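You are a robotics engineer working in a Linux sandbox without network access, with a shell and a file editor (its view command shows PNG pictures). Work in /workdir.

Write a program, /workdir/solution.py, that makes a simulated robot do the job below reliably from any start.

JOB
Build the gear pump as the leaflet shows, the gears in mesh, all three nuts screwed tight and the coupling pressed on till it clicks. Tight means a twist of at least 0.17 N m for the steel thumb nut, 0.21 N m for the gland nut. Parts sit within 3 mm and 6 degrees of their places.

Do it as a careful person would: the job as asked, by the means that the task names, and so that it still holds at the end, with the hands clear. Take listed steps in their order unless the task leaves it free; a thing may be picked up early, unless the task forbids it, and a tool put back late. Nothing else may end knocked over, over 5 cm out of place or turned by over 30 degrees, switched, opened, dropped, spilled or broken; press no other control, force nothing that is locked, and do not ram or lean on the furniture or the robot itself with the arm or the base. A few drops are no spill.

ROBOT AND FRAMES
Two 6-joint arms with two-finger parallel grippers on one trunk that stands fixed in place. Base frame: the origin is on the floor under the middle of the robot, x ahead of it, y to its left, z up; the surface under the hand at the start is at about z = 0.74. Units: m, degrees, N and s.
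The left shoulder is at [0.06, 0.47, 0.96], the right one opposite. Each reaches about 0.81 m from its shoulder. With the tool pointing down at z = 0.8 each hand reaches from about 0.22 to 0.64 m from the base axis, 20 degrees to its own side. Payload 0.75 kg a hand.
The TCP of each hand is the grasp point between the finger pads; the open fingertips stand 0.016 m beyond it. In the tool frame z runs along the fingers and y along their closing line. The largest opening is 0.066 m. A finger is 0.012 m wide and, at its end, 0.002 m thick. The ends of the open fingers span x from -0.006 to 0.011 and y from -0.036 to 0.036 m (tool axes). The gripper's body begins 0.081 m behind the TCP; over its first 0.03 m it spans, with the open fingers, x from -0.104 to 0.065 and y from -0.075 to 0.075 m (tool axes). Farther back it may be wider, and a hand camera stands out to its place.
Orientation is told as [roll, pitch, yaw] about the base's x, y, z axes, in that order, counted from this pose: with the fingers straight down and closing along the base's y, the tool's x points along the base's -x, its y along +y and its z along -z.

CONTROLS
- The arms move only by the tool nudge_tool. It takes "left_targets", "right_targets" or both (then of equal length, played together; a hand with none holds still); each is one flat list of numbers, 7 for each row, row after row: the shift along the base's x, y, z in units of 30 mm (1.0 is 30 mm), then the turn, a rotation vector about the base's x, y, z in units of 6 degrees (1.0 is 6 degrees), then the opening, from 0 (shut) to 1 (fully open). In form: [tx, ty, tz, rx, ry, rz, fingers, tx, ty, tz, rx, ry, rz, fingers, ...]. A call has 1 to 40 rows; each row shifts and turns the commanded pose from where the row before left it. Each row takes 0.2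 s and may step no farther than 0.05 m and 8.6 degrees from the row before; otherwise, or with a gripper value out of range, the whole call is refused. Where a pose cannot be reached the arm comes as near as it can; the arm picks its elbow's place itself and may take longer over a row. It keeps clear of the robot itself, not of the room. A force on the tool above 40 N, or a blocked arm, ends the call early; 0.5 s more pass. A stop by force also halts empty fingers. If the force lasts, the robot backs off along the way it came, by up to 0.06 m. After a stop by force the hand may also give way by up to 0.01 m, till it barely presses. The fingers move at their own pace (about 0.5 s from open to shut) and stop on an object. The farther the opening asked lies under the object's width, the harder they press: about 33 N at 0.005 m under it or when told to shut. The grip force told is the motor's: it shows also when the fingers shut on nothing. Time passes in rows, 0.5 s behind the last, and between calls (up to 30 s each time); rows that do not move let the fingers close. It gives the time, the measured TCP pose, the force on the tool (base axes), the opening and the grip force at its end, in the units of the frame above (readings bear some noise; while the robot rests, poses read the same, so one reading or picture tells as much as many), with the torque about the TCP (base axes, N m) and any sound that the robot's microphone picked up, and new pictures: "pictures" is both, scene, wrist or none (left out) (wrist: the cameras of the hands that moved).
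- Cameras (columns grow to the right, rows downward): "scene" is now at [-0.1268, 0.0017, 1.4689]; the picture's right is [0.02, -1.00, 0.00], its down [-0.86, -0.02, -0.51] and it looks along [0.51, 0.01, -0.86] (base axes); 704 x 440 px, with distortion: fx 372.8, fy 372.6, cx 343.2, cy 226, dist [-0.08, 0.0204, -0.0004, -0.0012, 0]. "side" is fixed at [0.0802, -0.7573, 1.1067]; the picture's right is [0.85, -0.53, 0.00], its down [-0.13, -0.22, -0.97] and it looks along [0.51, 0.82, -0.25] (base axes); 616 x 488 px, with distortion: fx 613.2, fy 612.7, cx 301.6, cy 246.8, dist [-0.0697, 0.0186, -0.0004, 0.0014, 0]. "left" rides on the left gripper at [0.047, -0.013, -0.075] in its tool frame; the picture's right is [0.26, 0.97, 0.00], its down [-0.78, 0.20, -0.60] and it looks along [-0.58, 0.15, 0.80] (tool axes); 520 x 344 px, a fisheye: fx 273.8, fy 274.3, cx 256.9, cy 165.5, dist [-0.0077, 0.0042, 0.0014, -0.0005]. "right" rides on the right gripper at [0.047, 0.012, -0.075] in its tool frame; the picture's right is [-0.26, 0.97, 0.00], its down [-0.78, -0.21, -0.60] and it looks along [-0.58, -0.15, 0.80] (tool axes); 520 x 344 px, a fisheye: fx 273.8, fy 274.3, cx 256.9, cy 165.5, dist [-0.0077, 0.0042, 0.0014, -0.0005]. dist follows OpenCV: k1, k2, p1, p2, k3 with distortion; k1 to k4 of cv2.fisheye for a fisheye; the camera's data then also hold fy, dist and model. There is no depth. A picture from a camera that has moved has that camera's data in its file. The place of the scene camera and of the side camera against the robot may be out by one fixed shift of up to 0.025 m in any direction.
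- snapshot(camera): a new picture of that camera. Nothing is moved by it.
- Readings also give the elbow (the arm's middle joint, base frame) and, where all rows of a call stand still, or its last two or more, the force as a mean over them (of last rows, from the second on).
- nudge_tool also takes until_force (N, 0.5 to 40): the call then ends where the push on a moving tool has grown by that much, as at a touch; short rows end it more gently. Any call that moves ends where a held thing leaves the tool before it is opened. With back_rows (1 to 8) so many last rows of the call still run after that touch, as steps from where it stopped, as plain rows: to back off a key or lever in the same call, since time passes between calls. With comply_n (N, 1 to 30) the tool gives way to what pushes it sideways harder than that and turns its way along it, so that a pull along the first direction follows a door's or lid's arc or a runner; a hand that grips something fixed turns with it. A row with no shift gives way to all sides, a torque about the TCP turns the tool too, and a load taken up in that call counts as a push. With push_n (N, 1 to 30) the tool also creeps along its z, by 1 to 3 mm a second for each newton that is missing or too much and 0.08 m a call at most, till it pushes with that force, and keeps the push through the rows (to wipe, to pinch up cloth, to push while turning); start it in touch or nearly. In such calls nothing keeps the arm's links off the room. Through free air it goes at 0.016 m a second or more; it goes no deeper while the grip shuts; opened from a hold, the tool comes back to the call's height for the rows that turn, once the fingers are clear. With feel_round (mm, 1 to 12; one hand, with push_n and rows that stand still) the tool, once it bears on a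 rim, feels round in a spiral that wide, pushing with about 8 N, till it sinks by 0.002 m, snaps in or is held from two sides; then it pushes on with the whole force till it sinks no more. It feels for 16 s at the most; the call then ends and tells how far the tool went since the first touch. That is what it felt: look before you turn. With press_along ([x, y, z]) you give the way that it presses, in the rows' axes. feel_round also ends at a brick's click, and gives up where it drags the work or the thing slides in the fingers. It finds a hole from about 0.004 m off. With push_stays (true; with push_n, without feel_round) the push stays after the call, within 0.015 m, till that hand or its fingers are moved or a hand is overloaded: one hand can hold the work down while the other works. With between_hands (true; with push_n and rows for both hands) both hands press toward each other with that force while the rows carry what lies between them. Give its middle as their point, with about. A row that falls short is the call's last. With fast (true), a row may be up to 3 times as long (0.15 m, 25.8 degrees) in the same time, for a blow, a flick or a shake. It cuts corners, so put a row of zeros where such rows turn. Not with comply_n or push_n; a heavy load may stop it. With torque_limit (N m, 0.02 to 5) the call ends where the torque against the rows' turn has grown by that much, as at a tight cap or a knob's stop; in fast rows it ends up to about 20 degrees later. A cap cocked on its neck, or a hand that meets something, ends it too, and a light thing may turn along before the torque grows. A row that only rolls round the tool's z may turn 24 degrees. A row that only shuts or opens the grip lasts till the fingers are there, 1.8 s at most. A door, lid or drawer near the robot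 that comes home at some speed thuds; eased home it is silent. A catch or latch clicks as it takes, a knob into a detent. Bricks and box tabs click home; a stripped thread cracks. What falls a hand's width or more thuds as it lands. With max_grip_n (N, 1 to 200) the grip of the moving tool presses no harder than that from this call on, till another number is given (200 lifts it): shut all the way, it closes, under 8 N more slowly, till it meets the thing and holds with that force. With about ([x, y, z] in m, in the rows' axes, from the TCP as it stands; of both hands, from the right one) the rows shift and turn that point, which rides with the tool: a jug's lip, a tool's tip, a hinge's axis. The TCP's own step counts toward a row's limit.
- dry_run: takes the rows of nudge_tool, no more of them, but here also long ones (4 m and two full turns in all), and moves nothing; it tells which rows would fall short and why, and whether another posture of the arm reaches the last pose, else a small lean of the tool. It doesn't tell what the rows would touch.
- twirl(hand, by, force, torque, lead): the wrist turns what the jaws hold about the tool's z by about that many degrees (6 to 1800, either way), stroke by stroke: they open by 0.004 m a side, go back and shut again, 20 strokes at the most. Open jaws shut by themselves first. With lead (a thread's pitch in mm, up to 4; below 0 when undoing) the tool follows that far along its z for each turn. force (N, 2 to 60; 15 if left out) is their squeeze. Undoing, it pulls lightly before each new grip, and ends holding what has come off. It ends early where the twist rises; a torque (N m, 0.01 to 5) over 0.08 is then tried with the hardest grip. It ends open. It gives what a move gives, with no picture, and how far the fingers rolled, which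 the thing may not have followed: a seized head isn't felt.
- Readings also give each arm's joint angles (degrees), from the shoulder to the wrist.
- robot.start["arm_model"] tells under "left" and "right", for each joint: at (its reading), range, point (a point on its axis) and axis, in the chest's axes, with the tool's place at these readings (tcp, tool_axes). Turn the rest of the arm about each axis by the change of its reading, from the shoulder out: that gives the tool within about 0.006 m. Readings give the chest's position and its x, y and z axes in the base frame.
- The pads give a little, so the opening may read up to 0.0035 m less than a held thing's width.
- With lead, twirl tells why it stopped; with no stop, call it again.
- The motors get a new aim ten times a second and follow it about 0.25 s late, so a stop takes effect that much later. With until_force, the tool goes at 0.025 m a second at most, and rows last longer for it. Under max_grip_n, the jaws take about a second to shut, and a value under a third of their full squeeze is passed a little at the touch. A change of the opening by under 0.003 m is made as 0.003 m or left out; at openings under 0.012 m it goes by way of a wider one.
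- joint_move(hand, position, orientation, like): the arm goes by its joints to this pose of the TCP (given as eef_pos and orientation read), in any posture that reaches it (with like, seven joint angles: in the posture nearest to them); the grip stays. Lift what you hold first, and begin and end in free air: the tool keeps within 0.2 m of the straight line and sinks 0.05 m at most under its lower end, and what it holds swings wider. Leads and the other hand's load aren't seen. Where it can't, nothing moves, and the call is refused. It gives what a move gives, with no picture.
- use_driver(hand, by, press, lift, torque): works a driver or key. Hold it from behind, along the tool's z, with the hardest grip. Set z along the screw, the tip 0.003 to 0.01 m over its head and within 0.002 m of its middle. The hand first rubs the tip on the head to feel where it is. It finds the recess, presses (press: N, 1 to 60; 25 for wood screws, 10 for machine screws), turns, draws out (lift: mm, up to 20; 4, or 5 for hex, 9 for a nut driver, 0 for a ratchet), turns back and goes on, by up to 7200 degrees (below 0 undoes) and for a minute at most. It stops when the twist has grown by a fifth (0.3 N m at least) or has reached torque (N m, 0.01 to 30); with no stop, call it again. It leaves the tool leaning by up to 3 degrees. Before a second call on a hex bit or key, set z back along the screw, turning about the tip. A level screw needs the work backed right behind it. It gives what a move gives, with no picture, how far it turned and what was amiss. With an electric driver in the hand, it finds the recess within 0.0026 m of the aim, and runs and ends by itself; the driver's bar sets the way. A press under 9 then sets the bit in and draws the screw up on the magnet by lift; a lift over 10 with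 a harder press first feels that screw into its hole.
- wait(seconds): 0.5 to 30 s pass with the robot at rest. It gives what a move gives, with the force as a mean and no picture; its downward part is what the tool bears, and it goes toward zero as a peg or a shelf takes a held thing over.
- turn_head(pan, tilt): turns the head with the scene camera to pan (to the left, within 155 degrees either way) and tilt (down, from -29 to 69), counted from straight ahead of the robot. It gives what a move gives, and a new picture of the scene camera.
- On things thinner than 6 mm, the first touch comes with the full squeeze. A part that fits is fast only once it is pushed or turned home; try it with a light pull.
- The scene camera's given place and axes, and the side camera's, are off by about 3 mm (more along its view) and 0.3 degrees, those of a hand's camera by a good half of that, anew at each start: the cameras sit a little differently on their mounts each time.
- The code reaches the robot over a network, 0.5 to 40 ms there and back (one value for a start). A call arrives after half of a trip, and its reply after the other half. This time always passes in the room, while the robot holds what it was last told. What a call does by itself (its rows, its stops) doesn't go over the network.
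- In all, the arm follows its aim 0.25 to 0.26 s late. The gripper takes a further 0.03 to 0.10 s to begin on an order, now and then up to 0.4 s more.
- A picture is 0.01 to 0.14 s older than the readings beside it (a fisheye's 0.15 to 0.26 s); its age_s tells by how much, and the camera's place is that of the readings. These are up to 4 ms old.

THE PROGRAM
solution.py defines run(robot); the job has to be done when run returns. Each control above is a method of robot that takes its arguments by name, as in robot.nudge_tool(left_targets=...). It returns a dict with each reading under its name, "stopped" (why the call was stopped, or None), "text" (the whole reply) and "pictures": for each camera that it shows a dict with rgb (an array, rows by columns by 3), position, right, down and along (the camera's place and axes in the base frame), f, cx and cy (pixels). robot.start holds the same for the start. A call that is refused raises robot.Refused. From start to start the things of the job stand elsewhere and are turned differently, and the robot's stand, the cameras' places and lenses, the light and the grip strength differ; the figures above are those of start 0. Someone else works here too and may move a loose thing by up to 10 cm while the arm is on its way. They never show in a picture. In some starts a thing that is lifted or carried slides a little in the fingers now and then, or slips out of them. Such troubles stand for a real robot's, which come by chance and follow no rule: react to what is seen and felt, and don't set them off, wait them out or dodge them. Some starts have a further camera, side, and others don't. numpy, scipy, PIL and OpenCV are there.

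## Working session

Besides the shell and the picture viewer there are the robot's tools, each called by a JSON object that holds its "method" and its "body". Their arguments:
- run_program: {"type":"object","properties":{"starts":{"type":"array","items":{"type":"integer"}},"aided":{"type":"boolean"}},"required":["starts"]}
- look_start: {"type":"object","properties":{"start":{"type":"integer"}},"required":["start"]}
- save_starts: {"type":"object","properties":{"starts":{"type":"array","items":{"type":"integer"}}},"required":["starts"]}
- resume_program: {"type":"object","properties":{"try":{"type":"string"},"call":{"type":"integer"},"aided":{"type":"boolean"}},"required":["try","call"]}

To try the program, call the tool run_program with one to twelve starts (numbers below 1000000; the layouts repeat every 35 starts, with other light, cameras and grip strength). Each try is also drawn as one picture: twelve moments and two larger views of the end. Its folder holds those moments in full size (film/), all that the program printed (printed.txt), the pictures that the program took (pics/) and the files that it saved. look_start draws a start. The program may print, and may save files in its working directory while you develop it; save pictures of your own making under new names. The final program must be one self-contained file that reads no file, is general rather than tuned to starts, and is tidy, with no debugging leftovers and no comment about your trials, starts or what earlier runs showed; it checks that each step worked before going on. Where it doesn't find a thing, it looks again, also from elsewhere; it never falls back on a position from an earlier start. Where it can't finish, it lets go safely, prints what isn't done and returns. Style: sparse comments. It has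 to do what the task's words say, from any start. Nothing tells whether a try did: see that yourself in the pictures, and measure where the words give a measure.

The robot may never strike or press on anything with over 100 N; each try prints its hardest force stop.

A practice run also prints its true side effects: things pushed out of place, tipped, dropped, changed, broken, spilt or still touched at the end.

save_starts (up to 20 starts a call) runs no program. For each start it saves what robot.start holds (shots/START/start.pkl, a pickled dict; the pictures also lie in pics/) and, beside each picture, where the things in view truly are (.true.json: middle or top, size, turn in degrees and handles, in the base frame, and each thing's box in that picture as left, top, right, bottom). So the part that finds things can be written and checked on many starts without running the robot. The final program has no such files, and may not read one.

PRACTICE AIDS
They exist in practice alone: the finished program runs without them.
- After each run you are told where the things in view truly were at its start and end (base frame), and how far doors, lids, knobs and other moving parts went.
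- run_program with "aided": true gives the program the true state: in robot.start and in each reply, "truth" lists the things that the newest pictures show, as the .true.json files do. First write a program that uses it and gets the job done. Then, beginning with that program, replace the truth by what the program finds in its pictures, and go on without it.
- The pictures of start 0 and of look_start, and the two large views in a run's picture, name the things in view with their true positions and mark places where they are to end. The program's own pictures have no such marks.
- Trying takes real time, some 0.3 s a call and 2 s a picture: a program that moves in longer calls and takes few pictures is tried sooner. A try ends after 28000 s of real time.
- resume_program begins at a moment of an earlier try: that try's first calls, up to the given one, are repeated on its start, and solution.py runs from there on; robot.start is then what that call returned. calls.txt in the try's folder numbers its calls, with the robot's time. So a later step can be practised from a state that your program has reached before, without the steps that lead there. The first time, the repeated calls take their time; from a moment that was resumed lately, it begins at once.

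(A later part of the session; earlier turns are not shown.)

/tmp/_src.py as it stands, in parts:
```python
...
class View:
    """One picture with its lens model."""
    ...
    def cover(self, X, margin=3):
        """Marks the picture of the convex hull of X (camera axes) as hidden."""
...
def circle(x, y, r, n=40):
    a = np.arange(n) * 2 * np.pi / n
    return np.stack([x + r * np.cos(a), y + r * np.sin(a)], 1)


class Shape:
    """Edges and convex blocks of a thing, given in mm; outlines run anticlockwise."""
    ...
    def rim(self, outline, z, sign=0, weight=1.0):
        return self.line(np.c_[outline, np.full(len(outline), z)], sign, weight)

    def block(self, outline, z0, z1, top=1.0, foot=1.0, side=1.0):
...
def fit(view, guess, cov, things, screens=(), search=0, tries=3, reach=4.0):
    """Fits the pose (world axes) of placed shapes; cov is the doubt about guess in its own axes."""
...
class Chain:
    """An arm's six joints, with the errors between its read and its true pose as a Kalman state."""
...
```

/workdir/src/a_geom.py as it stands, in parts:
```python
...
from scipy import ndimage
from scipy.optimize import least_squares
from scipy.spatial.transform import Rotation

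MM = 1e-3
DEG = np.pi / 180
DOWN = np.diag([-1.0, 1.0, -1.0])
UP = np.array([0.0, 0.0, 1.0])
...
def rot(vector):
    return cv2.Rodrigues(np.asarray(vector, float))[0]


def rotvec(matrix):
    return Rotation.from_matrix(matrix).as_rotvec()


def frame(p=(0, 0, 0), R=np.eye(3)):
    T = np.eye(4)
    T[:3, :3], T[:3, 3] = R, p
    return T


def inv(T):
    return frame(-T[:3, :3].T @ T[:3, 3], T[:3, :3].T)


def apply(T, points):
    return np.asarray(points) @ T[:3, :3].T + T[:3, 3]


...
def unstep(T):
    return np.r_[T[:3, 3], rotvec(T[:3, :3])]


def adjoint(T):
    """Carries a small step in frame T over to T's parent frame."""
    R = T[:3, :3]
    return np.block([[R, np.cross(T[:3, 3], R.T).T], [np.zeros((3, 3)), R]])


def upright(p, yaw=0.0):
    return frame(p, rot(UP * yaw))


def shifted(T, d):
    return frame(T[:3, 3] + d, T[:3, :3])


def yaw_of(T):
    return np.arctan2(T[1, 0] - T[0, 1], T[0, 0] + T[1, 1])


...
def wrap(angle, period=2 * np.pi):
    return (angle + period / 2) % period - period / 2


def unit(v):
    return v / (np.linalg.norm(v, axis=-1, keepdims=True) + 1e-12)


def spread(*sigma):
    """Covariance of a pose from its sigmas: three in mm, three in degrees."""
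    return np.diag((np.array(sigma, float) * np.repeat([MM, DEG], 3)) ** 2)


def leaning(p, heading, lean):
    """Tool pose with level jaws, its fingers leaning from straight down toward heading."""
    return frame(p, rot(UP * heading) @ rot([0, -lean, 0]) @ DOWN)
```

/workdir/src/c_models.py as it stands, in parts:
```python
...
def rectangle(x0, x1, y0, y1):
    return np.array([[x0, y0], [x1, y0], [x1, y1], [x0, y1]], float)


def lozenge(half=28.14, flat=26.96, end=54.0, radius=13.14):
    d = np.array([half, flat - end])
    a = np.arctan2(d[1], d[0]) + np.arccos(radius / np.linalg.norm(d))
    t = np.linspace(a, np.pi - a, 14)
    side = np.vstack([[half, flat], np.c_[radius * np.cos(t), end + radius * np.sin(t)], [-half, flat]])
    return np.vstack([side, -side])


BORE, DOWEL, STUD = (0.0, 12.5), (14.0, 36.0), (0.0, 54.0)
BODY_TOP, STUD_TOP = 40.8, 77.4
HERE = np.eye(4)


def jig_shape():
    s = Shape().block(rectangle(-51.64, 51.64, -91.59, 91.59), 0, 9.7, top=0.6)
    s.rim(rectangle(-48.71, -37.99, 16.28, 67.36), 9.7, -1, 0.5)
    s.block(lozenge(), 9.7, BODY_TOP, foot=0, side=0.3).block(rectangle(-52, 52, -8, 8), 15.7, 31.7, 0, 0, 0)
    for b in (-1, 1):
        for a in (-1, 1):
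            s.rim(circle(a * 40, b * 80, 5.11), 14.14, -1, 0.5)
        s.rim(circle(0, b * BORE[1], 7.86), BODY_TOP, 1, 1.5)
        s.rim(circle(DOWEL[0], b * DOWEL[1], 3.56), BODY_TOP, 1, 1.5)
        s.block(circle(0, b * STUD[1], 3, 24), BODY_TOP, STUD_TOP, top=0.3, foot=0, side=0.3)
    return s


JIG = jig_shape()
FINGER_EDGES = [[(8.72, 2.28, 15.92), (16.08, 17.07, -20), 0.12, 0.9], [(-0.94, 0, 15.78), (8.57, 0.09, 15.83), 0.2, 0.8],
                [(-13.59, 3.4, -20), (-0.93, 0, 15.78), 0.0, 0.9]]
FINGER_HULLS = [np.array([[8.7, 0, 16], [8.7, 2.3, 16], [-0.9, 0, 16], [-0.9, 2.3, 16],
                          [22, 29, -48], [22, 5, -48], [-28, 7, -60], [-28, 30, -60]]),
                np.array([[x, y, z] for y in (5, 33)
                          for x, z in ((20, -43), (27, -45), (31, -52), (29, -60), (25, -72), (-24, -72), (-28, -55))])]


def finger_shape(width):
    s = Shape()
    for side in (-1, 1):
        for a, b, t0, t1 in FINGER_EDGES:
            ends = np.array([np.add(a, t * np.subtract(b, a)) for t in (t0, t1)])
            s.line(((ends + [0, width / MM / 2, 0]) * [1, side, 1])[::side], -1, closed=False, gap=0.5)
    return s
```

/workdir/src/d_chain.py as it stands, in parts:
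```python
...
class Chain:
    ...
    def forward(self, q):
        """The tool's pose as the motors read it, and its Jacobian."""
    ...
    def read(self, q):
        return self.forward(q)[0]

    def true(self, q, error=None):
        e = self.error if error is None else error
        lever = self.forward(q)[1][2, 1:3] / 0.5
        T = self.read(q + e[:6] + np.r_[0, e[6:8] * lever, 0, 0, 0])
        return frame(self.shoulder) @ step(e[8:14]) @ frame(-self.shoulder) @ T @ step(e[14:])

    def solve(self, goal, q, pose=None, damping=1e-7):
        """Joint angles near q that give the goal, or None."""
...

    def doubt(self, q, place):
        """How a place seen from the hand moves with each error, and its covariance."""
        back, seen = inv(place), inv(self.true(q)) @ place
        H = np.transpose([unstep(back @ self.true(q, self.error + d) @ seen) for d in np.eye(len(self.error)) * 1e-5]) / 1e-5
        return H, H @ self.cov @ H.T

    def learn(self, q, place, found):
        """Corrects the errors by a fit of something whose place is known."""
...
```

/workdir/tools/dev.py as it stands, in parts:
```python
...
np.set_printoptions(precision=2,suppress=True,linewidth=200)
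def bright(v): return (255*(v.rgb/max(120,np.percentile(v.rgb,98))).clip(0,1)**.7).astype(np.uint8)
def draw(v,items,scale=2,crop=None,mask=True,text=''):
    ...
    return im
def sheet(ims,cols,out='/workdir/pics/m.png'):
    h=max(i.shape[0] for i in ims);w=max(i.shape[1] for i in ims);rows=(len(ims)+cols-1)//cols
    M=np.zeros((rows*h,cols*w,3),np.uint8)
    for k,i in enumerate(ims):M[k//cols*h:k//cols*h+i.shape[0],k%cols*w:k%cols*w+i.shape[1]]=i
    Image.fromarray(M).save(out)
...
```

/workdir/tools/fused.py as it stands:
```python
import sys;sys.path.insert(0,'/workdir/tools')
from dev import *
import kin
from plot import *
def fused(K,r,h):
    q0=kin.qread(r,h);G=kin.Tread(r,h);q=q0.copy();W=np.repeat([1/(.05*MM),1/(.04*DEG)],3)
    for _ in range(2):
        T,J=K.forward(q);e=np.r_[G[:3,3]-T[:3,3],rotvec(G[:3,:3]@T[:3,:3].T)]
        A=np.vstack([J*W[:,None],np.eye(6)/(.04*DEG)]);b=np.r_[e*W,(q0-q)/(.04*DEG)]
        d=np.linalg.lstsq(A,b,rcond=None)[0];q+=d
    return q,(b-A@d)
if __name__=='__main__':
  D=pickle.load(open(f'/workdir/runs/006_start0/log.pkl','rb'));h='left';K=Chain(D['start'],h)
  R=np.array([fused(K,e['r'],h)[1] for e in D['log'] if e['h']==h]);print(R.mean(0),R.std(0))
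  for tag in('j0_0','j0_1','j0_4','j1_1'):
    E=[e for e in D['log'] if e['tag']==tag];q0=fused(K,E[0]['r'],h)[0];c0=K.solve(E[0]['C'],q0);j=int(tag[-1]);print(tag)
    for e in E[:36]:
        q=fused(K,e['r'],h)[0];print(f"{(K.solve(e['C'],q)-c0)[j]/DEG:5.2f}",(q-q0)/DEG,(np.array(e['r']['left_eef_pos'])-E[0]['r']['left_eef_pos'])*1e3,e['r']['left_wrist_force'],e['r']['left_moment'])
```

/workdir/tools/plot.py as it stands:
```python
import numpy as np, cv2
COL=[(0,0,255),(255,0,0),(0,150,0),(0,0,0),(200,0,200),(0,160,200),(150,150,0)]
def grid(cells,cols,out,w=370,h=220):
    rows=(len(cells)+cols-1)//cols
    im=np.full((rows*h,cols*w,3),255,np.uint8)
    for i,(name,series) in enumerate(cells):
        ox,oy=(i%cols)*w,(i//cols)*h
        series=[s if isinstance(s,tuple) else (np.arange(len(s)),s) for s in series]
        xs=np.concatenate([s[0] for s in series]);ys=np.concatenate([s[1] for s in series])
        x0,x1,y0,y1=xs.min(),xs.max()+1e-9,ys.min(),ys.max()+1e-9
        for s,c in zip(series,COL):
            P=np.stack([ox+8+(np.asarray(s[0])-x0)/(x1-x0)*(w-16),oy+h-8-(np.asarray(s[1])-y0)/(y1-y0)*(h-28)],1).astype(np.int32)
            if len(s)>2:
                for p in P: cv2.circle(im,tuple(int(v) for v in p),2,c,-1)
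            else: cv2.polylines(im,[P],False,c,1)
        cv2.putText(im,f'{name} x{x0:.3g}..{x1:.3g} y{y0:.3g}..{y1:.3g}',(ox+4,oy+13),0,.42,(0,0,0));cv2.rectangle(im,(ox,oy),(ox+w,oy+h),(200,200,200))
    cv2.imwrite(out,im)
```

```bash
cd /workdir && cat > /tmp/a.py <<'E'
import sys;sys.path.insert(0,'/workdir/tools')
from fused import *
D=pickle.load(open(f'/workdir/runs/008_start1/log.pkl','rb'));h='left';K=Chain(D['start'],h)
E=D['log'][1:];q0=fused(K,E[0]['r'],h)[0];t=0
for e in E:
    r=e['r'];q=fused(K,r,h)[0]
    if e['tag']!='up':print(f"{e['tag']:11s}{r['time']-t:4.1f}",(q-q0)/DEG,(np.array(r['left_eef_pos'])-E[0]['r']['left_eef_pos'])*1e3,r['left_wrist_force'],r['left_moment'])
    t=r['time']
E
python3 /tmp/a.py
```

```text
a           5.1 [0. 0. 0. 0. 0. 0.] [0. 0. 0.] [-10.7, 8.8, 1.3] [-0.19, -0.18, 0.02]
zero        0.8 [0. 0. 0. 0. 0. 0.] [0. 0. 0.] [-10.4, 8.9, 1.7] [-0.16, -0.15, -0.03]
zero        0.7 [ 0.    0.02 -0.03  0.   -0.01  0.  ] [ 0.1 -0.1  0. ] [-9.7, 8.1, 2.0] [-0.15, -0.17, 0.03]
zero        0.7 [ 0.    0.02 -0.06  0.    0.03  0.  ] [ 0.1 -0.1  0.1] [-9.8, 8.2, 1.2] [-0.17, -0.17, 0.04]
zero        0.8 [ 0.    0.04 -0.07  0.   -0.02  0.  ] [ 0.2 -0.2  0.1] [-9.5, 8.3, 2.1] [-0.15, -0.14, 0.05]
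zero        0.7 [ 0.    0.05 -0.08  0.   -0.01  0.  ] [ 0.2 -0.2  0. ] [-7.9, 7.7, 1.2] [-0.13, -0.14, 0.01]
zero        0.8 [ 0.01  0.06 -0.09  0.   -0.02  0.  ] [ 0.2 -0.3  0. ] [-9.1, 7.2, 1.0] [-0.14, -0.13, 0.03]
zero        0.7 [ 0.    0.08 -0.14  0.    0.04  0.  ] [ 0.3 -0.3  0. ] [-7.9, 7.0, 0.9] [-0.13, -0.13, -0.01]
zero        0.8 [ 0.    0.09 -0.17  0.    0.07  0.  ] [ 0.3 -0.3  0. ] [-7.1, 6.3, 1.1] [-0.12, -0.12, -0.01]
zero        0.7 [ 0.01  0.1  -0.19  0.    0.07  0.  ] [ 0.3 -0.4  0. ] [-7.6, 6.7, 1.1] [-0.13, -0.09, 0.0]
zero        0.8 [ 0.    0.12 -0.2   0.    0.05  0.  ] [ 0.4 -0.4 -0.1] [-7.4, 5.8, 0.8] [-0.12, -0.08, 0.02]
zero6       1.7 [ 0.01  0.13 -0.21  0.    0.05  0.  ] [ 0.4 -0.5 -0.1] [-5.7, 5.8, 1.1] [-0.1, -0.1, -0.02]
zero6       1.8 [ 0.01  0.17 -0.27  0.    0.08  0.  ] [ 0.5 -0.5 -0.2] [-5.6, 5.1, 0.7] [-0.09, -0.04, 0.03]
zero6       1.7 [ 0.03  0.24 -0.35  0.    0.07  0.01] [ 0.6 -0.9 -0.5] [-4.4, 4.1, 1.7] [-0.08, -0.07, 0.06]
zero6       1.8 [ 0.03  0.25 -0.35  0.    0.07  0.01] [ 0.6 -0.9 -0.6] [-4.9, 5.1, 1.0] [-0.09, -0.07, -0.03]
zero6       1.7 [ 0.03  0.26 -0.36  0.    0.06  0.01] [ 0.6 -0.9 -0.7] [-4.6, 4.1, 1.0] [-0.04, -0.06, -0.03]
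zero6       1.8 [ 0.04  0.29 -0.38 -0.08  0.06  0.05] [ 0.6 -1.  -0.8] [-4.3, 4.2, 0.2] [-0.01, -0.02, 0.0]
tiny        0.7 [ 0.04  0.31 -0.41 -0.08  0.09  0.05] [ 0.6 -1.  -0.9] [-4.0, 3.7, 0.4] [-0.06, -0.08, 0.0]
tiny        0.8 [ 0.04  0.32 -0.41 -0.08  0.09  0.05] [ 0.6 -1.  -1. ] [-4.0, 2.9, 1.3] [-0.04, -0.01, 0.0]
tiny        0.7 [ 0.04  0.32 -0.41 -0.08  0.09  0.05] [ 0.6 -1.  -1. ] [-3.3, 2.6, 2.0] [-0.07, -0.07, 0.01]
tiny        0.8 [ 0.05  0.32 -0.39 -0.08  0.09  0.05] [ 0.4 -1.  -1.2] [-3.0, 2.3, 2.4] [-0.03, -0.02, -0.01]
tiny        0.7 [ 0.05  0.32 -0.39 -0.08  0.09  0.05] [ 0.4 -1.  -1.2] [-3.9, 3.6, 0.7] [-0.04, -0.07, -0.04]
tiny        0.7 [ 0.05  0.33 -0.39 -0.08  0.09  0.05] [ 0.4 -1.  -1.3] [-3.1, 3.4, 0.5] [-0.06, -0.06, 0.02]
tiny        0.8 [ 0.06  0.34 -0.39 -0.08  0.08  0.02] [ 0.4 -1.  -1.4] [-2.5, 3.0, 1.3] [-0.06, -0.07, -0.06]
tiny        0.7 [ 0.06  0.34 -0.39 -0.08  0.08  0.02] [ 0.4 -1.  -1.4] [-3.5, 3.0, 1.2] [-0.01, -0.03, 0.0]
tiny        0.8 [ 0.06  0.35 -0.39 -0.08  0.08  0.02] [ 0.4 -1.  -1.5] [-2.3, 2.5, 0.8] [-0.1, -0.05, 0.02]
tiny        0.7 [ 0.06  0.36 -0.39 -0.08  0.07  0.02] [ 0.4 -1.  -1.6] [-3.0, 2.3, 0.8] [-0.05, -0.01, 0.0]
tiny        0.8 [ 0.06  0.36 -0.39 -0.08  0.07  0.02] [ 0.4 -1.  -1.6] [-2.1, 4.0, 1.6] [-0.05, -0.04, 0.0]
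tiny        0.7 [ 0.05  0.38 -0.42 -0.08  0.12  0.02] [ 0.4 -1.  -1.7] [-2.0, 2.9, 0.8] [-0.02, -0.04, 0.03]
tiny+still  1.6 [ 0.05  0.39 -0.43 -0.09  0.17  0.02] [ 0.3 -0.9 -1.9] [-1.4, 3.4, 1.2] [-0.01, -0.02, 0.02]
tiny+still  1.5 [ 0.05  0.4  -0.43 -0.09  0.16  0.02] [ 0.3 -0.9 -2. ] [-2.5, 2.6, 1.1] [0.01, -0.03, -0.02]
tiny+still  1.6 [ 0.05  0.41 -0.43 -0.09  0.16  0.02] [ 0.3 -0.9 -2.1] [-3.0, 2.4, 0.9] [-0.01, 0.0, -0.07]
tiny+still  1.5 [ 0.05  0.43 -0.43 -0.09  0.15  0.02] [ 0.3 -0.9 -2.3] [-2.5, 2.2, 1.2] [-0.04, 0.0, 0.0]
tiny+still  1.6 [ 0.05  0.44 -0.43 -0.09  0.14  0.02] [ 0.3 -0.9 -2.4] [-2.7, 1.7, 1.9] [-0.04, 0.0, 0.0]
tiny+still  1.5 [ 0.03  0.44 -0.43 -0.09  0.14  0.01] [ 0.5 -0.7 -2.4] [-1.6, 2.1, 1.5] [0.0, 0.0, 0.02]
tiny+still  1.6 [ 0.04  0.44 -0.42 -0.09  0.14  0.01] [ 0.4 -0.7 -2.5] [-2.0, 1.6, -0.2] [-0.01, 0.0, -0.03]
tiny+still  1.5 [ 0.04  0.45 -0.42 -0.09  0.14  0.01] [ 0.4 -0.7 -2.6] [-2.0, 1.5, 1.5] [-0.01, -0.03, 0.01]
tiny8       2.1 [ 0.04  0.47 -0.43 -0.09  0.14  0.01] [ 0.4 -0.7 -2.7] [-1.3, 0.9, 0.8] [0.02, -0.02, 0.01]
tiny8       2.2 [ 0.04  0.49 -0.44 -0.09  0.13  0.01] [ 0.4 -0.7 -2.9] [-1.7, 1.1, 0.6] [0.0, -0.02, -0.01]
tiny8       2.1 [ 0.05  0.47 -0.45 -0.09  0.18  0.02] [ 0.3 -0.8 -2.7] [-1.5, 1.2, 1.3] [-0.05, -0.01, 0.0]
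tiny8       2.2 [ 0.05  0.48 -0.45 -0.09  0.17  0.02] [ 0.3 -0.8 -2.8] [-1.0, 1.2, 1.1] [-0.01, -0.01, -0.01]
tiny8       2.1 [ 0.05  0.48 -0.43 -0.09  0.17  0.02] [ 0.2 -0.8 -2.9] [-1.1, 0.9, 0.8] [-0.01, -0.04, 0.03]
tiny8       2.2 [ 0.05  0.49 -0.43 -0.09  0.17  0.02] [ 0.2 -0.8 -3. ] [-0.5, 1.3, -0.4] [-0.01, -0.01, 0.0]
tiny8       2.1 [ 0.05  0.51 -0.47 -0.09  0.2   0.02] [ 0.2 -0.8 -3.1] [-0.7, 1.8, 0.5] [-0.02, 0.01, 0.01]
tiny8       2.2 [ 0.05  0.52 -0.47 -0.09  0.19  0.02] [ 0.2 -0.8 -3.2] [-1.7, 0.9, -0.1] [-0.03, -0.01, 0.03]
down        2.6 [ 0.04 -0.41 -0.07 -0.08 -0.05  0.05] [ 0.7 -1.1  5.4] [0.8, 0.1, 2.7] [0.17, 0.21, 0.02]
down        2.6 [ 0.05 -0.16 -0.57 -0.08  0.24  0.02] [ 1.5 -1.8  5.4] [-0.9, -0.7, 2.0] [0.16, 0.21, 0.0]
down        2.6 [ 0.04 -0.4  -0.2  -0.06  0.06 -0.08] [ 0.9 -1.2  5.9] [1.5, 0.1, 3.2] [0.11, 0.24, -0.01]
down        2.6 [ 0.03 -0.12 -0.58 -0.06  0.17 -0.05] [ 1.7 -1.7  5.1] [0.7, -0.4, 3.4] [0.12, 0.19, 0.03]
down        2.5 [ 0.04 -0.11 -0.51 -0.09  0.17 -0.07] [ 1.4 -1.6  4.5] [-0.7, -0.4, 2.9] [0.15, 0.14, -0.01]
down        2.5 [ 0.04 -0.17 -0.44 -0.06  0.05 -0.08] [ 1.5 -1.7  5. ] [1.0, -1.8, 3.5] [0.2, 0.18, 0.0]
down+still  3.5 [ 0.02 -0.12 -0.32 -0.07  0.07 -0.09] [ 1.1 -1.   3.5] [-1.4, 1.5, 2.5] [0.14, 0.13, -0.02]
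down+still  3.5 [ 0.01 -0.27 -0.3  -0.06  0.09 -0.06] [ 1.2 -1.1  5.1] [0.4, -1.0, 3.2] [0.15, 0.16, 0.02]
down+still  3.5 [-0.   -0.11 -0.53 -0.09  0.17 -0.05] [ 1.8 -1.3  4.7] [0.2, -1.5, 3.1] [0.07, 0.2, 0.03]
down+still  3.5 [ 0.   -0.23 -0.27 -0.09  0.13 -0.05] [ 1.1 -0.8  4.3] [-2.4, 1.1, 3.2] [0.1, 0.09, 0.0]
down+still  3.5 [ 0.01 -0.23 -0.26 -0.09 -0.04 -0.08] [ 1.4 -1.1  4.6] [0.7, -1.6, 3.9] [0.11, 0.21, -0.02]
down+still  3.5 [-0.   -0.17 -0.43 -0.01  0.08 -0.12] [ 1.6 -1.3  4.8] [1.6, -0.6, 3.6] [0.17, 0.16, -0.03]
down until  2.6 [-0.01 -0.24 -0.32  0.02  0.07 -0.19] [ 1.4 -1.   4.9] [1.0, -0.7, 3.8] [0.18, 0.17, 0.02]
down until  2.6 [-0.03 -0.22 -0.09 -0.01  0.21 -0.13] [0.4 0.1 2.7] [-3.2, 4.5, 2.8] [0.16, 0.23, 0.0]
down until  2.6 [-0.02 -0.38 -0.11 -0.   -0.01 -0.18] [ 1.1 -0.6  5.2] [0.8, -2.1, 4.0] [0.09, 0.22, 0.0]
down until  2.6 [-0.01 -0.02 -0.66 -0.1   0.13 -0.09] [ 2.3 -1.5  4.6] [1.1, -1.1, 3.3] [0.13, 0.16, -0.02]
down until  2.6 [-0.01 -0.18 -0.48 -0.1   0.19 -0.09] [ 1.7 -1.1  5.1] [-0.1, 0.2, 2.8] [0.1, 0.22, -0.02]
down until  2.6 [-0.   -0.23 -0.24 -0.09 -0.04 -0.09] [ 1.4 -0.9  4.4] [1.4, 0.2, 4.0] [0.08, 0.21, 0.0]
down comply 2.6 [-0.01 -0.27 -0.3  -0.1   0.05 -0.09] [ 1.5 -0.9  5.1] [1.5, -1.3, 3.3] [0.17, 0.2, 0.02]
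down comply 2.6 [-0.01 -0.29 -0.15 -0.09 -0.04 -0.09] [ 1.2 -0.7  4.6] [2.2, -1.1, 4.3] [0.16, 0.17, -0.04]
down comply 2.6 [-0.01 -0.18 -0.41 -0.1   0.05 -0.09] [ 1.8 -1.1  4.9] [0.5, -0.9, 3.8] [0.14, 0.2, 0.0]
down comply 2.6 [-0.01 -0.11 -0.43 -0.1   0.07 -0.09] [ 1.7 -1.1  4.2] [-0.2, -0.1, 2.8] [0.13, 0.21, 0.02]
down comply 2.5 [-0.01 -0.2  -0.27 -0.1  -0.04 -0.09] [ 1.5 -0.9  4.3] [0.8, -0.6, 3.5] [0.17, 0.17, -0.03]
down comply 2.5 [ 0.   -0.32 -0.03 -0.09 -0.13 -0.08] [ 0.9 -0.6  4.2] [1.1, -0.8, 3.7] [0.17, 0.2, 0.02]
push        1.7 [-0.   -0.93 -0.24 -0.1   1.26 -0.08] [-0.4  0.5  9.7] [3.1, -3.0, 2.3] [0.13, 0.18, -0.02]
push        1.7 [-0.01 -1.89 -0.89 -0.16  2.9  -0.05] [-0.4  0.6 21.8] [3.7, -3.9, 0.8] [0.11, 0.18, 0.0]
push        1.7 [ 0.01 -2.45 -1.94 -0.19  4.77  0.03] [-0.3  0.2 31.8] [6.6, -5.9, 1.2] [0.17, 0.22, -0.03]
push        1.7 [-0.01 -3.19 -2.9  -0.2   6.6   0.03] [-0.2  0.4 43.3] [7.2, -5.7, 1.2] [0.19, 0.19, 0.04]
joint       0.8 [ 0.   -1.05 -1.87 -0.38  3.23  0.02] [ 1.5 -0.6 18.3] [0.8, -0.4, 3.0] [0.12, 0.16, -0.01]
joint       0.8 [-0.01 -1.04 -2.15 -0.39  5.36  0.02] [-2.   2.4 15.6] [-0.6, 1.0, -4.0] [-0.11, -0.16, 0.03]
joint       0.8 [-0.   -1.06 -1.89 -0.38  3.28  0.02] [ 1.5 -0.5 18.5] [1.2, -0.9, 3.3] [0.18, 0.12, -0.04]
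joint       0.8 [-0.01 -1.01 -2.15 -0.39  5.35  0.02] [-2.   2.4 15.3] [-1.5, 0.6, -4.8] [-0.13, -0.19, -0.02]
joint       0.8 [ 0.   -1.05 -1.83 -0.38  3.27  0.02] [ 1.3 -0.4 18. ] [1.5, -1.9, 2.5] [0.18, 0.08, -0.01]
joint       0.8 [ 0.   -1.06 -2.31 -0.39  5.44  0.02] [-1.7  2.  16.8] [-1.3, 1.7, -3.8] [-0.12, -0.18, -0.04]
```

```bash
cd /workdir
python3 - <<'E'
s=open('/workdir/src/c_models.py').read()
a=s.index('BORE, DOWEL');b=s.index('FINGER_EDGES')
new='''BORE, DOWEL, STUD = (0.0, 12.5), (14.0, 36.0), (0.0, 54.0)
BODY_TOP, STUD_TOP, CASE_TOP, COVER_TOP = 42.0, 78.6, 58.0, 68.0
HERE = np.eye(4)


def jig_shape():
    s = Shape().block(rectangle(-51.64, 51.64, -91.59, 91.59), 1.2, 10.9, top=0.6)
    s.rim(rectangle(-48.71, -37.99, 16.28, 67.36), 10.9, -1, 0.5)
    s.block(lozenge(0.14), 10.9, BODY_TOP, foot=0, side=0.3).block(rectangle(-52, 52, -8, 8), 17, 33, 0, 0, 0)
    for b in (-1, 1):
        for a in (-1, 1):
            s.rim(circle(a * 40, b * 80, 5.11), 15.3, -1, 0.5)
        s.rim(circle(0, b * BORE[1], 7.86), BODY_TOP, 1, 1.5)
        s.rim(circle(DOWEL[0], b * DOWEL[1], 3.56), BODY_TOP, 1, 1.5)
        s.block(circle(0, b * STUD[1], 3, 24), BODY_TOP, STUD_TOP, top=0.3, foot=0, side=0.3)
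    return s


def plate_shape(height):
    s = Shape().block(lozenge(), 0, height, foot=0.5, side=0.3)
    for b in (-1, 1):
        s.rim(circle(0, b * STUD[1], 3.25), height, 1, 2).rim(circle(DOWEL[0], b * DOWEL[1], 4.0), height, 1, 2)
    return s


def case_shape():
    s, a = plate_shape(16), np.linspace(-0.45, np.pi + 0.45, 30)
    for b in (-1, 1):
        s.line(np.c_[b * 15.35 * np.cos(a), b * (BORE[1] + 15.35 * np.sin(a)), np.full(30, 16)], 0, 0.7, False)
    return s


def cover_shape():
    s = plate_shape(9.8).block(circle(0, -BORE[1], 7.5), 9.8, 18.9, foot=0.2, side=0.2)
    return s.block(circle(0, BORE[1], 11.0), 9.8, 23.2, foot=0.2, side=0.2).rim(circle(0, BORE[1], 7.85), 23.2, 1, 0.7)


def gear_shape(length):
    s = Shape().block(circle(0, 0, 9.4, 10), 11, 26, 0, 0, 0)
    for k in range(10):
        tooth = np.array([[9.4, -1.8], [12, -1.7], [14.9, -0.3], [14.9, 0.3], [12, 1.7], [9.4, 1.8]])
        tooth = tooth @ rot(UP * k * np.pi / 5)[:2, :2].T
        s.block(tooth, 11, 26, 0, 0, 0.7)
        for z in (11, 26):
            s.line(np.c_[tooth, np.full(6, z)], 0, 0.7, False)
    s.block(circle(0, 0, 4, 24), 1, 11, 0, 0.5, 0.5)
    return s.block(circle(0, 0, 4, 24), 26, length - 1, 0, 0, 0.5).rim(circle(0, 0, 2.85), length, 0, 0.5)


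JIG, CASE, COVER, DRIVE, IDLER = jig_shape(), case_shape(), cover_shape(), gear_shape(82), gear_shape(43.5)
RACK = Shape().block(rectangle(-20.2, 20.2, -105.5, 105.5), 0, 15.2, foot=0.3, side=0.3)
BUSH = Shape().block(circle(0, 0, 7.66), 0.7, 14).rim(circle(0, 0, 4.1), 14, 1, 0.7)
SEAL = Shape().block(circle(0, 0, 7.26), 0.5, 14).rim(circle(0, 0, 4.1), 14, 1, 0.7)
PIN = Shape().block(circle(0, 0, 3.9, 24), 1, 36, 0, 0.5, 1).rim(circle(0, 0, 2.6), 37, 0, 0.5)
NUT = Shape().block(circle(0, 0, 11), 10, 19.6, 0, 0.4, 0.3).block(circle(0, 0, 7.5), 0, 10, 0, 0.4, 0.3)
NUT.rim(circle(0, 0, 10.45), 20).rim(circle(0, 0, 3.1), 19.7, 1, 1.5)
GLAND = Shape().block(circle(0, 0, 14.9), 0, 19.5, top=0).rim(circle(0, 0, 14.54), 20).rim(circle(0, 0, 4.5), 19.6, 1)
COUPLING = Shape().block(circle(0, 0, 12.2), 0, 24)
COUPLING.rim(circle(0, 0, 12.2), 14.47, -1, 0.5).rim(circle(0, 0, 12.2), 12.25, 1, 0.5)

'''
s=s[:a]+new+s[b:]
a=s.index('def lozenge');b=s.index('BORE, DOWEL')
s=s[:a]+'''def lozenge(extra=0.0):
    half, flat, end, radius = 28 + extra, 26.95, 54.0, 13 + extra
    d = np.array([half, flat - end])
    a = np.arctan2(d[1], d[0]) + np.arccos(radius / np.linalg.norm(d))
    t = np.linspace(a, np.pi - a, 14)
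    side = np.vstack([[half, flat], np.c_[radius * np.cos(t), end + radius * np.sin(t)], [-half, flat]])
    return np.vstack([side, -side])


'''+s[b:]
s+='''

def finger_hulls(width):
    return [(hull * MM + [0, width / 2, 0]) * [1, side, 1] for hull in FINGER_HULLS for side in (-1, 1)]


def box(xs, ys, zs):
    return np.array([[x, y, z] for x in xs for y in ys for z in zs]) * MM


HAND_HULLS = [box((-104, 65), (-75, 75), (-81, -150)), box((35, 60), (-25, 25), (-65, -90))]
TIP = np.array([8.7, 0.0, 16.0]) * MM
'''
open('/workdir/src/c_models.py','w').write(s)
s=open('/workdir/src/a_geom.py').read()
s=s.replace("from scipy.optimize import least_squares\n","from scipy.spatial import ConvexHull\n")
open('/workdir/src/a_geom.py','w').write(s)
s=open('/workdir/src/d_chain.py').read()
s=s.replace('''    def doubt(self''','''    def angles(self, reply, side):
        """Joint angles that agree best with both rounded readings, of the joints and of the tool."""
        q = np.array(reply[side + "_joint angles"])[self.JOINTS] * DEG
        R = Rotation.from_euler("xyz", reply[side + "_orientation"], degrees=True).as_matrix() @ DOWN
        T, J = self.forward(q)
        weight = np.repeat([0.04 * DEG / (0.05 * MM), 1], 3)
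        miss = np.r_[reply[side + "_eef_pos"] - T[:3, 3], rotvec(R @ T[:3, :3].T)] * weight
        return q + np.linalg.lstsq(np.vstack([J * weight[:, None], np.eye(6)]), np.r_[miss, np.zeros(6)], rcond=None)[0]

    def stretch(self, pose):
        """Distance from the shoulder to the wrist."""
        return np.linalg.norm(apply(pose, [0, 0, -0.2]) - self.shoulder)

    def posture(self, goal):
        """The joint angles for a true pose that twist the wrist least, or None."""
        toward = apply(goal, [0, 0, -0.2]) - self.shoulder
        seed = np.r_[np.arctan2(toward[1], toward[0]) * self.axes[0, 2], 0.6, 1.3, 0.1, 0.6, 0.0]
        q = self.solve(goal, seed, self.true)
        if q is None:
            return None
        options = [wrap(p) for p in (q, np.r_[q[:3], q[3] + np.pi, -q[4], q[5] + np.pi])]
        options = [p for p in options if np.all((p > self.limits[:, 0] + 0.05) & (p < self.limits[:, 1] - 0.05))]
        best = min(options, key=lambda p: abs(p[3]) + 0.5 * abs(p[5]), default=None)
        return None if best is None else self.solve(goal, best, self.true)

    def doubt(self''')
open('/workdir/src/d_chain.py','w').write(s)
E
cat > src/e_arm.py <<'E'


# ---------------------------------------------------------------- the arms

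class Trouble(Exception):
    """A step didn't work."""


class Arm:
    """Moves one soft arm to true poses: each joint is led by as much as its friction holds it back."""

    OPEN = 0.066
    PLAY = np.array([0.10, 1.0, 0.42, 0.22, 0.25, 0.2]) * DEG
    DROOP = np.array([0.0, -0.45, -0.1, 0.0, 0.0, 0.0]) * DEG

    def __init__(self, robot, side):
        self.robot, self.side = robot, side
        self.chain = Chain(robot.start, side)
        self.lead = np.array([self.DROOP - self.PLAY, self.DROOP + self.PLAY])
        self.opening = self.OPEN
        self.note(robot.start)
        self.aim = self.q.copy()
        picture = robot.start["pictures"][side]
        self.lens = inv(self.chain.read(self.q)) @ View(picture).pose
        self.lens_doubt = spread(1.2, 1.2, 2, 0.12, 0.12, 0.12)
        self.find_lens(picture)

    def note(self, reply):
        self.reply = reply
        self.q = self.chain.angles(reply, self.side)
        self.width = reply[self.side + "_grip_width"]
        self.squeeze = reply[self.side + "_grasp_force"]
        self.force = np.array(reply.get(self.side + "_mean force", reply[self.side + "_wrist_force"]))

    @property
    def pose(self):
        return self.chain.true(self.q)

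    def find_lens(self, picture):
        """Finds how the camera sits on the hand from the edges of the fingers."""
        view, A = View(picture), adjoint(self.lens)
        view.pose = self.lens
        found = fit(view, HERE, A @ self.lens_doubt @ A.T, [(finger_shape(self.width), HERE)], search=12, reach=5)
        if found.support > 0.7:
            self.lens = inv(found.pose) @ self.lens
            self.lens_doubt = np.linalg.inv(np.linalg.inv(self.lens_doubt) + A.T @ found.info @ A)

    def look(self):
        self.note(self.robot.snapshot(camera=self.side))
        view = View(self.reply["pictures"][self.side])
        view.pose = self.pose @ self.lens
        for hull in finger_hulls(self.width):
            view.cover(apply(inv(self.lens), hull))
        return view

    def drive(self, aims, still=0, **options):
        """Sends commanded joint angles as rows; says why the call was stopped, if it was."""
        rows, last = [], self.chain.read(self.aim)
        for aim in aims:
            T = self.chain.read(aim)
            row = np.r_[(T[:3, 3] - last[:3, 3]) / 0.03, rotvec(T[:3, :3] @ last[:3, :3].T) / (6 * DEG)]
            n = int(max(np.linalg.norm(row[:3]) / 1.6, np.linalg.norm(row[3:]) / 1.4)) + 1
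            rows += [row / n] * n
            last, self.aim = T, aim
        rows += [np.zeros(6)] * still
        for k in range(0, len(rows), 40):
            flat = [float(v) for row in rows[k:k + 40] for v in (*row, self.opening / self.OPEN)]
            self.note(self.robot.nudge_tool(**{self.side + "_targets": flat}, **options))
            if self.reply["stopped"]:
                self.aim = self.q.copy()
                return self.reply["stopped"]
        return None

    def leads(self, path):
        """Commanded angles for a path of joint angles."""
        lead, at, aims = np.clip(self.aim - self.q, *self.lead), self.q, []
        for q in path:
            moved = np.abs(q - at) > 0.25 * self.PLAY.clip(max=0.2 * DEG)
            lead = np.where(moved, np.where(q > at, self.lead[1], self.lead[0]), lead)
            at = np.where(moved, q, at)
            aims.append(q + lead)
        return aims

    def learn_leads(self, before, rate=0.6):
        moved, lead = self.q - before, self.aim - self.q
        for j in np.nonzero(np.abs(moved) > 0.08 * DEG)[0]:
            way = int(moved[j] > 0)
            change = rate * (lead[j] - self.lead[way, j])
            self.lead[way, j] += change
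            self.lead[1 - way, j] += change * 0.3

    def follow(self, poses, free=True, **options):
        path = [self.q]
        for pose in poses:
            path.append(self.chain.solve(pose, path[-1], self.chain.true))
            if path[-1] is None:
                raise Trouble(f"the {self.side} arm can't reach a pose")
        stopped = self.drive(self.leads(path[1:]), **options)
        if free and not stopped:
            self.learn_leads(path[max(0, len(path) - 4)])
        return stopped

    def line(self, goal, pace=0.015, **options):
        """A straight way, pace metres a row."""
        start = self.pose
        shift, turn = goal[:3, 3] - start[:3, 3], rotvec(goal[:3, :3] @ start[:3, :3].T)
        n = int(max(np.linalg.norm(shift) / pace, np.linalg.norm(turn) / (7 * DEG))) + 1
        return self.follow([frame(start[:3, 3] + shift * t, rot(turn * t) @ start[:3, :3])
                            for t in np.arange(1, n + 1) / n], **options)

    def jump(self, q):
        """Goes by the joints; this also makes the commanded pose known again."""
        before, aim = self.q, self.leads([q])[0]
        T = self.chain.read(aim)
        self.note(self.robot.joint_move(
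            hand=self.side, position=T[:3, 3].tolist(), like=np.insert(aim / DEG, 2, 0).tolist(),
            orientation=Rotation.from_matrix(T[:3, :3] @ DOWN).as_euler("xyz", degrees=True).tolist()))
        self.aim = aim
        if self.reply["stopped"]:
            self.aim = self.q.copy()
        elif np.abs(q - before).max() < 10 * DEG:
            self.learn_leads(before)

    def grip(self, width, **options):
        self.opening = float(np.clip(width, 0, self.OPEN))
        self.drive([], still=1, **options)
E
cat > tools/devhead.py <<'E'


# ======== dev hooks
import pickle, os, sys
np.set_printoptions(precision=2, suppress=True, linewidth=200)
def show(v6): return np.asarray(v6) / np.repeat([MM, DEG], 3)
LOG = []
class Logged:
    def __init__(s, robot):
        s.r = robot; s.start = robot.start; s.Refused = robot.Refused; s.n = 0; s.last = robot.start; s.truth = {}
    def __getattr__(s, name):
        f = getattr(s.r, name)
        def call(**k):
            r = f(**k); s.n += 1; s.last = r
            LOG.append((name, k, {a: b for a, b in r.items() if a != 'pictures'}))
            extra = [l for l in r['text'].split('\n') if not l.startswith(('left_', 'right_', 'chest', 'head pan', 'time:', 'left joints', 'right joints', 'truth'))]
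            if r.get('stopped') or (extra and name not in ('snapshot', 'turn_head')): print('   #', s.n, name, r.get('stopped'), '|', ' / '.join(extra)[:400])
            return r
        return call
E
python3 - <<'E'
s=open('/workdir/tools/dev.py').read()
a=s.index('def bright');b=s.index('def sheet')
open('/workdir/tools/devhead.py','a').write(s[a:b]+'''NPIC=[0]
def dump(v,items,text='',scale=2):
    NPIC[0]+=1;os.makedirs('dbg',exist_ok=True)
    cv2.imwrite('dbg/%03d.jpg'%NPIC[0],draw(v,items,scale,text='%d %s'%(NPIC[0],text))[...,::-1],[1,88]);return NPIC[0]
''')
E
cat > exp5.py <<'E'
JP=upright([.575,.03,.74])
def viewpoint(target,heading,lean,distance,arm):
    T=leaning(np.zeros(3),heading,lean);eye=arm.lens[:3,3]
    return shifted(T,target-apply(T,eye+unit(np.array([.016,0,.016])-eye)*distance))
def pinch(p,heading,lean,ahead=2*MM):
    T=leaning(np.zeros(3),heading,lean)
    return shifted(T,p-apply(T,TIP)-ahead*np.array([np.cos(heading),np.sin(heading),0]))
def see_jig(A,screens=(),v=None):
    v=v or A.look();H,c=A.chain.doubt(A.q,JP);big=np.sqrt(np.trace(c[:3,:3]))
    f=fit(v,JP,4*c+spread(.5,.5,.5,.2,.2,.2),[(JIG,HERE)],screens,search=55 if big>.004 else 8,tries=8 if big>.004 else 2,reach=6 if big>.004 else 4)
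    f=fit(v,f.pose,spread(5,5,5,2,2,2),[(JIG,HERE)],screens,reach=3)
    print('jig',show(unstep(inv(JP)@f.pose)),round(f.support,2),int(f.count),dump(v,[(f.pose,[(JIG,HERE)],screens)],'jig'))
    if f.support>.55:A.chain.learn(A.q,JP,f)
    v.pose=A.pose@A.lens
    return v
def report(A,G,tag,pt=np.zeros(3)):
    e=(apply(A.pose,pt)-apply(G,pt))/MM;print(f'{tag:10s}',A.robot.n,A.reply['time'],e,rotvec(A.pose[:3,:3]@G[:3,:3].T)/DEG,'lead',(A.aim-A.q)/DEG,'F',A.force,'w',A.width,A.squeeze);return e
def calibrate(A):
    sg=1 if A.side=='left' else -1
    for h,l,d in((40,8,.22),(10,12,.2),(72,18,.19),(42,-8,.2)):
        G=viewpoint(JP[:3,3]+[0,0,.03],-sg*h*DEG,l*DEG,d,A)
        while A.chain.stretch(G)>.59:G=frame(G[:3,3]+unit((A.chain.shoulder-G[:3,3])*[1,1,0])*.005,G[:3,:3])
        G[2,3]=max(G[2,3],.885)
        A.jump(A.chain.posture(G));report(A,G,'calib');A.drive([],1);see_jig(A)
def run(robot):
    robot=Logged(robot)
    L=Arm(robot,'left');R=Arm(robot,'right')
    R.jump(R.chain.posture(leaning([.3,-.3,1.],0,0)))
    calibrate(L)
    B=[np.array(t['centre'])-[0,0,.007] for t in robot.start['truth'] if t['name']=='carbon bush']
    print(B)
    for b,sy,lean in zip(B,(1,-1),(35*DEG,40*DEG)):
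        d=b-L.chain.shoulder;h=np.arctan2(d[1],d[0]);P=upright(b)
        G=pinch(b+[0,0,.005],h,lean)
        L.grip(.034)
        L.jump(L.chain.posture(shifted(G,[0,0,.9-G[2,3]])))
        Hv=shifted(G,-G[:3,2]*.03+[0,0,.005]);L.line(Hv,.025,still=1);report(L,Hv,'hover');print(L.q/DEG)
        v=L.look();f=fit(v,P,spread(3,3,1,.3,.3,.01),[(BUSH,HERE)],search=20);print('bush',show(unstep(inv(P)@f.pose)),f.support,dump(v,[(f.pose,[(BUSH,HERE)])]))
        P=upright(f.pose[:3,3]);G=pinch(P[:3,3]+[0,0,.005],h,lean)
        L.line(shifted(G,[0,0,.006]),.01);report(L,shifted(G,[0,0,.006]),'near')
        L.line(G,.003);report(L,G,'at')
        L.line(G,.003);report(L,G,'at')
        v=L.look();f=fit(v,P,spread(3,3,1,.3,.3,.01),[(BUSH,HERE)],search=10);print('bush',show(unstep(inv(P)@f.pose)),f.support,dump(v,[(f.pose,[(BUSH,HERE)])]))
        P=f.pose;L.grip(0);report(L,G,'shut');held=inv(L.pose)@P
        def inhand(v):
            g=L.pose@held;f=fit(v,g,spread(1.5,1.5,1,3,3,.01),[(BUSH,HERE)],search=6);print('held',show(unstep(inv(g)@f.pose)),f.support,dump(v,[(f.pose,[(BUSH,HERE)])]));return inv(L.pose)@f.pose
        inhand(L.look())
        L.line(shifted(L.pose,[0,0,.88-G[2,3]]),.02,still=1);h2=inhand(L.look())
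        T=JP@upright([0,sy*.0125,.042]);turn=(-30 if sy>0 else -42)*DEG-h
        def over(z):return shifted(T@upright([0,0,0],turn+yaw_of(P)),[0,0,z])@inv(held)
        print('stretch',L.chain.stretch(over(0)))
        L.jump(L.chain.posture(over(.07)));report(L,over(.07),'above',held[:3,3])
        L.line(over(.015),.015,still=1);report(L,over(.015),'15',held[:3,3])
        v=see_jig(L,[(BUSH,L.pose@held)]);held=inhand(v)
        for z in(.008,.004,.002,.002):
            L.line(over(z),.003);report(L,over(z),'%g'%z,held[:3,3])
        v=see_jig(L,[(BUSH,L.pose@held)]);inhand(v)
        for z in(-.001,-.003,-.004):
            L.line(over(z),.002,free=False);report(L,over(z),'%g'%z,held[:3,3])
        v=see_jig(L,[(BUSH,L.pose@held)]);inhand(v)
        L.grip(.026);L.drive([],2);dump(L.look(),[]);print([t for t in robot.last['truth'] if 'bush' in t['name']])
        L.line(shifted(L.pose,[0,0,.07]),.015);L.grip(.05);dump(L.look(),[]);print([t for t in robot.last['truth'] if 'bush' in t['name']])
    print(L.lead/DEG)
    pickle.dump(LOG,open('log.pkl','wb'))
E
cat > mk.sh <<'E'
#!/bin/sh
cat src/[a-y]_*.py tools/devhead.py "$@" > solution.py && python3 -m py_compile solution.py
E
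chmod +x mk.sh; ./mk.sh exp5.py
```

```text
(no output)
```

{"method": "run_program", "body": {"starts": [0,1], "aided": true}}

```text
start 0: the program crashed; ended at 5 s after 4 calls; force stops 0; side effects: none; picture: runs/009_start0/film.png
truly, at the start (base frame, m): dowel pin middle [0.585, 0.25, 0.76], turned -90.0 degrees; dowel pin middle [0.585, 0.202, 0.76], turned -90.0 degrees; carbon bush middle [0.416, 0.087, 0.747], turned -119.0 degrees; carbon bush middle [0.363, 0.126, 0.747], turned -54.0 degrees; gear case middle [0.494, -0.177, 0.748], turned -93.0 degrees; drive gear middle [0.585, 0.364, 0.785], turned -79.0 degrees; idler gear middle [0.585, 0.304, 0.766], turned -79.0 degrees; pump cover middle [0.658, -0.192, 0.752], turned -77.0 degrees; shaft seal middle [0.473, 0.183, 0.747], turned -88.0 degrees; steel thumb nut middle [0.388, -0.088, 0.75], turned -84.0 degrees; steel thumb nut middle [0.313, -0.071, 0.75], turned -68.0 degrees; gland nut middle [0.362, -0.218, 0.75], turned -69.0 degrees; shaft coupling middle [0.389, 0.285, 0.752], turned -64.0 degrees
truly, at the end (base frame, m): dowel pin middle [0.585, 0.25, 0.76], turned -90.0 degrees; dowel pin middle [0.585, 0.202, 0.76], turned -90.0 degrees; carbon bush middle [0.416, 0.087, 0.747], turned -119.0 degrees; carbon bush middle [0.363, 0.126, 0.747], turned -54.0 degrees; gear case middle [0.494, -0.177, 0.748], turned -93.0 degrees; drive gear middle [0.585, 0.364, 0.785], turned -79.0 degrees; idler gear middle [0.585, 0.304, 0.766], turned -79.0 degrees; pump cover middle [0.658, -0.192, 0.752], turned -77.0 degrees; shaft seal middle [0.473, 0.183, 0.747], turned -88.0 degrees; steel thumb nut middle [0.388, -0.088, 0.75], turned -84.0 degrees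; steel thumb nut middle [0.313, -0.071, 0.75], turned -68.0 degrees; gland nut middle [0.362, -0.218, 0.75], turned -69.0 degrees; shaft coupling middle [0.389, 0.285, 0.752], turned -64.0 degrees; gear pump leaflet middle [0.759, 0.129, 0.873], turned -86.0 degrees
calib      2 4.0 [ -2.86   1.45 -12.33] [1.03 0.9  0.14] lead [-0.05 -0.25 -1.23 -0.02 -0.1  -0.5 ] F [-12.9  11.3  -0.5] w 0.0661 0.0
Traceback (most recent call last):
  File "solution.py", line 727, in run
    calibrate(L)
    ~~~~~~~~~^^^
  File "solution.py", line 722, in calibrate
    A.jump(A.chain.posture(G));report(A,G,'calib');A.drive([],1);see_jig(A)
                                                                 ~~~~~~~^^^
  File "solution.py", line 707, in see_jig
    v=v or A.look();H,c=A.chain.doubt(A.q,JP);big=np.sqrt(np.trace(c[:3,:3]))
           ~~~~~~^^
  File "solution.py", line 581, in look
    self.note(self.robot.snapshot(camera=self.side))
    ~~~~~~~~~^^^^^^^^^^^^^^^^^^^^^^^^^^^^^^^^^^^^^^^
  File "solution.py", line 562, in note
    self.q = self.chain.angles(reply, self.side)
             ~~~~~~~~~~~~~~~~~^^^^^^^^^^^^^^^^^^
  File "solution.py", line 492, in angles
    q = np.array(reply[side + "_joint angles"])[self.JOINTS] * DEG
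                 ~~~~~^^^^^^^^^^^^^^^^^^^^^^^^
KeyError: 'left_joint angles'

start 1: the program crashed; ended at 5 s after 4 calls; force stops 0; side effects: none; picture: runs/009_start1/film.png
truly, at the start (base frame, m): dowel pin middle [0.585, 0.25, 0.76], turned -90.0 degrees; dowel pin middle [0.585, 0.202, 0.76], turned -90.0 degrees; carbon bush middle [0.387, 0.159, 0.747], turned -94.0 degrees; carbon bush middle [0.509, 0.17, 0.747], turned -68.0 degrees; gear case middle [0.494, -0.134, 0.748], turned -99.0 degrees; drive gear middle [0.585, 0.364, 0.785], turned -79.0 degrees; idler gear middle [0.585, 0.304, 0.766], turned -79.0 degrees; pump cover middle [0.642, -0.192, 0.752], turned -85.0 degrees; shaft seal middle [0.517, 0.283, 0.747], turned -63.0 degrees; steel thumb nut middle [0.422, -0.124, 0.75], turned -103.0 degrees; steel thumb nut middle [0.359, -0.165, 0.75], turned -108.0 degrees; gland nut middle [0.358, -0.248, 0.75], turned -76.0 degrees; shaft coupling middle [0.405, 0.337, 0.752], turned -57.0 degrees
truly, at the end (base frame, m): dowel pin middle [0.585, 0.25, 0.76], turned -90.0 degrees; dowel pin middle [0.585, 0.202, 0.76], turned -90.0 degrees; carbon bush middle [0.387, 0.159, 0.747], turned -94.0 degrees; carbon bush middle [0.509, 0.17, 0.747], turned -68.0 degrees; gear case middle [0.494, -0.134, 0.748], turned -99.0 degrees; drive gear middle [0.585, 0.364, 0.785], turned -79.0 degrees; idler gear middle [0.585, 0.304, 0.766], turned -79.0 degrees; pump cover middle [0.642, -0.192, 0.752], turned -85.0 degrees; shaft seal middle [0.517, 0.283, 0.747], turned -63.0 degrees; steel thumb nut middle [0.422, -0.124, 0.75], turned -103.0 degrees; steel thumb nut middle [0.359, -0.165, 0.75], turned -108.0 degrees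; gland nut middle [0.358, -0.248, 0.75], turned -76.0 degrees; shaft coupling middle [0.405, 0.337, 0.752], turned -57.0 degrees; gear pump leaflet middle [0.799, -0.034, 0.873], turned -89.0 degrees
calib      2 3.9 [ -3.45   0.37 -12.04] [ 1.    0.9  -0.27] lead [-0.14 -0.29 -1.1  -0.08 -0.17 -0.18] F [-12.5  12.1  -0.1] w 0.066 0.0
Traceback (most recent call last):
  File "solution.py", line 727, in run
    calibrate(L)
    ~~~~~~~~~^^^
  File "solution.py", line 722, in calibrate
    A.jump(A.chain.posture(G));report(A,G,'calib');A.drive([],1);see_jig(A)
                                                                 ~~~~~~~^^^
  File "solution.py", line 707, in see_jig
    v=v or A.look();H,c=A.chain.doubt(A.q,JP);big=np.sqrt(np.trace(c[:3,:3]))
           ~~~~~~^^
  File "solution.py", line 581, in look
    self.note(self.robot.snapshot(camera=self.side))
    ~~~~~~~~~^^^^^^^^^^^^^^^^^^^^^^^^^^^^^^^^^^^^^^^
  File "solution.py", line 562, in note
    self.q = self.chain.angles(reply, self.side)
             ~~~~~~~~~~~~~~~~~^^^^^^^^^^^^^^^^^^
  File "solution.py", line 492, in angles
    q = np.array(reply[side + "_joint angles"])[self.JOINTS] * DEG
                 ~~~~~^^^^^^^^^^^^^^^^^^^^^^^^
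KeyError: 'left_joint angles'
```

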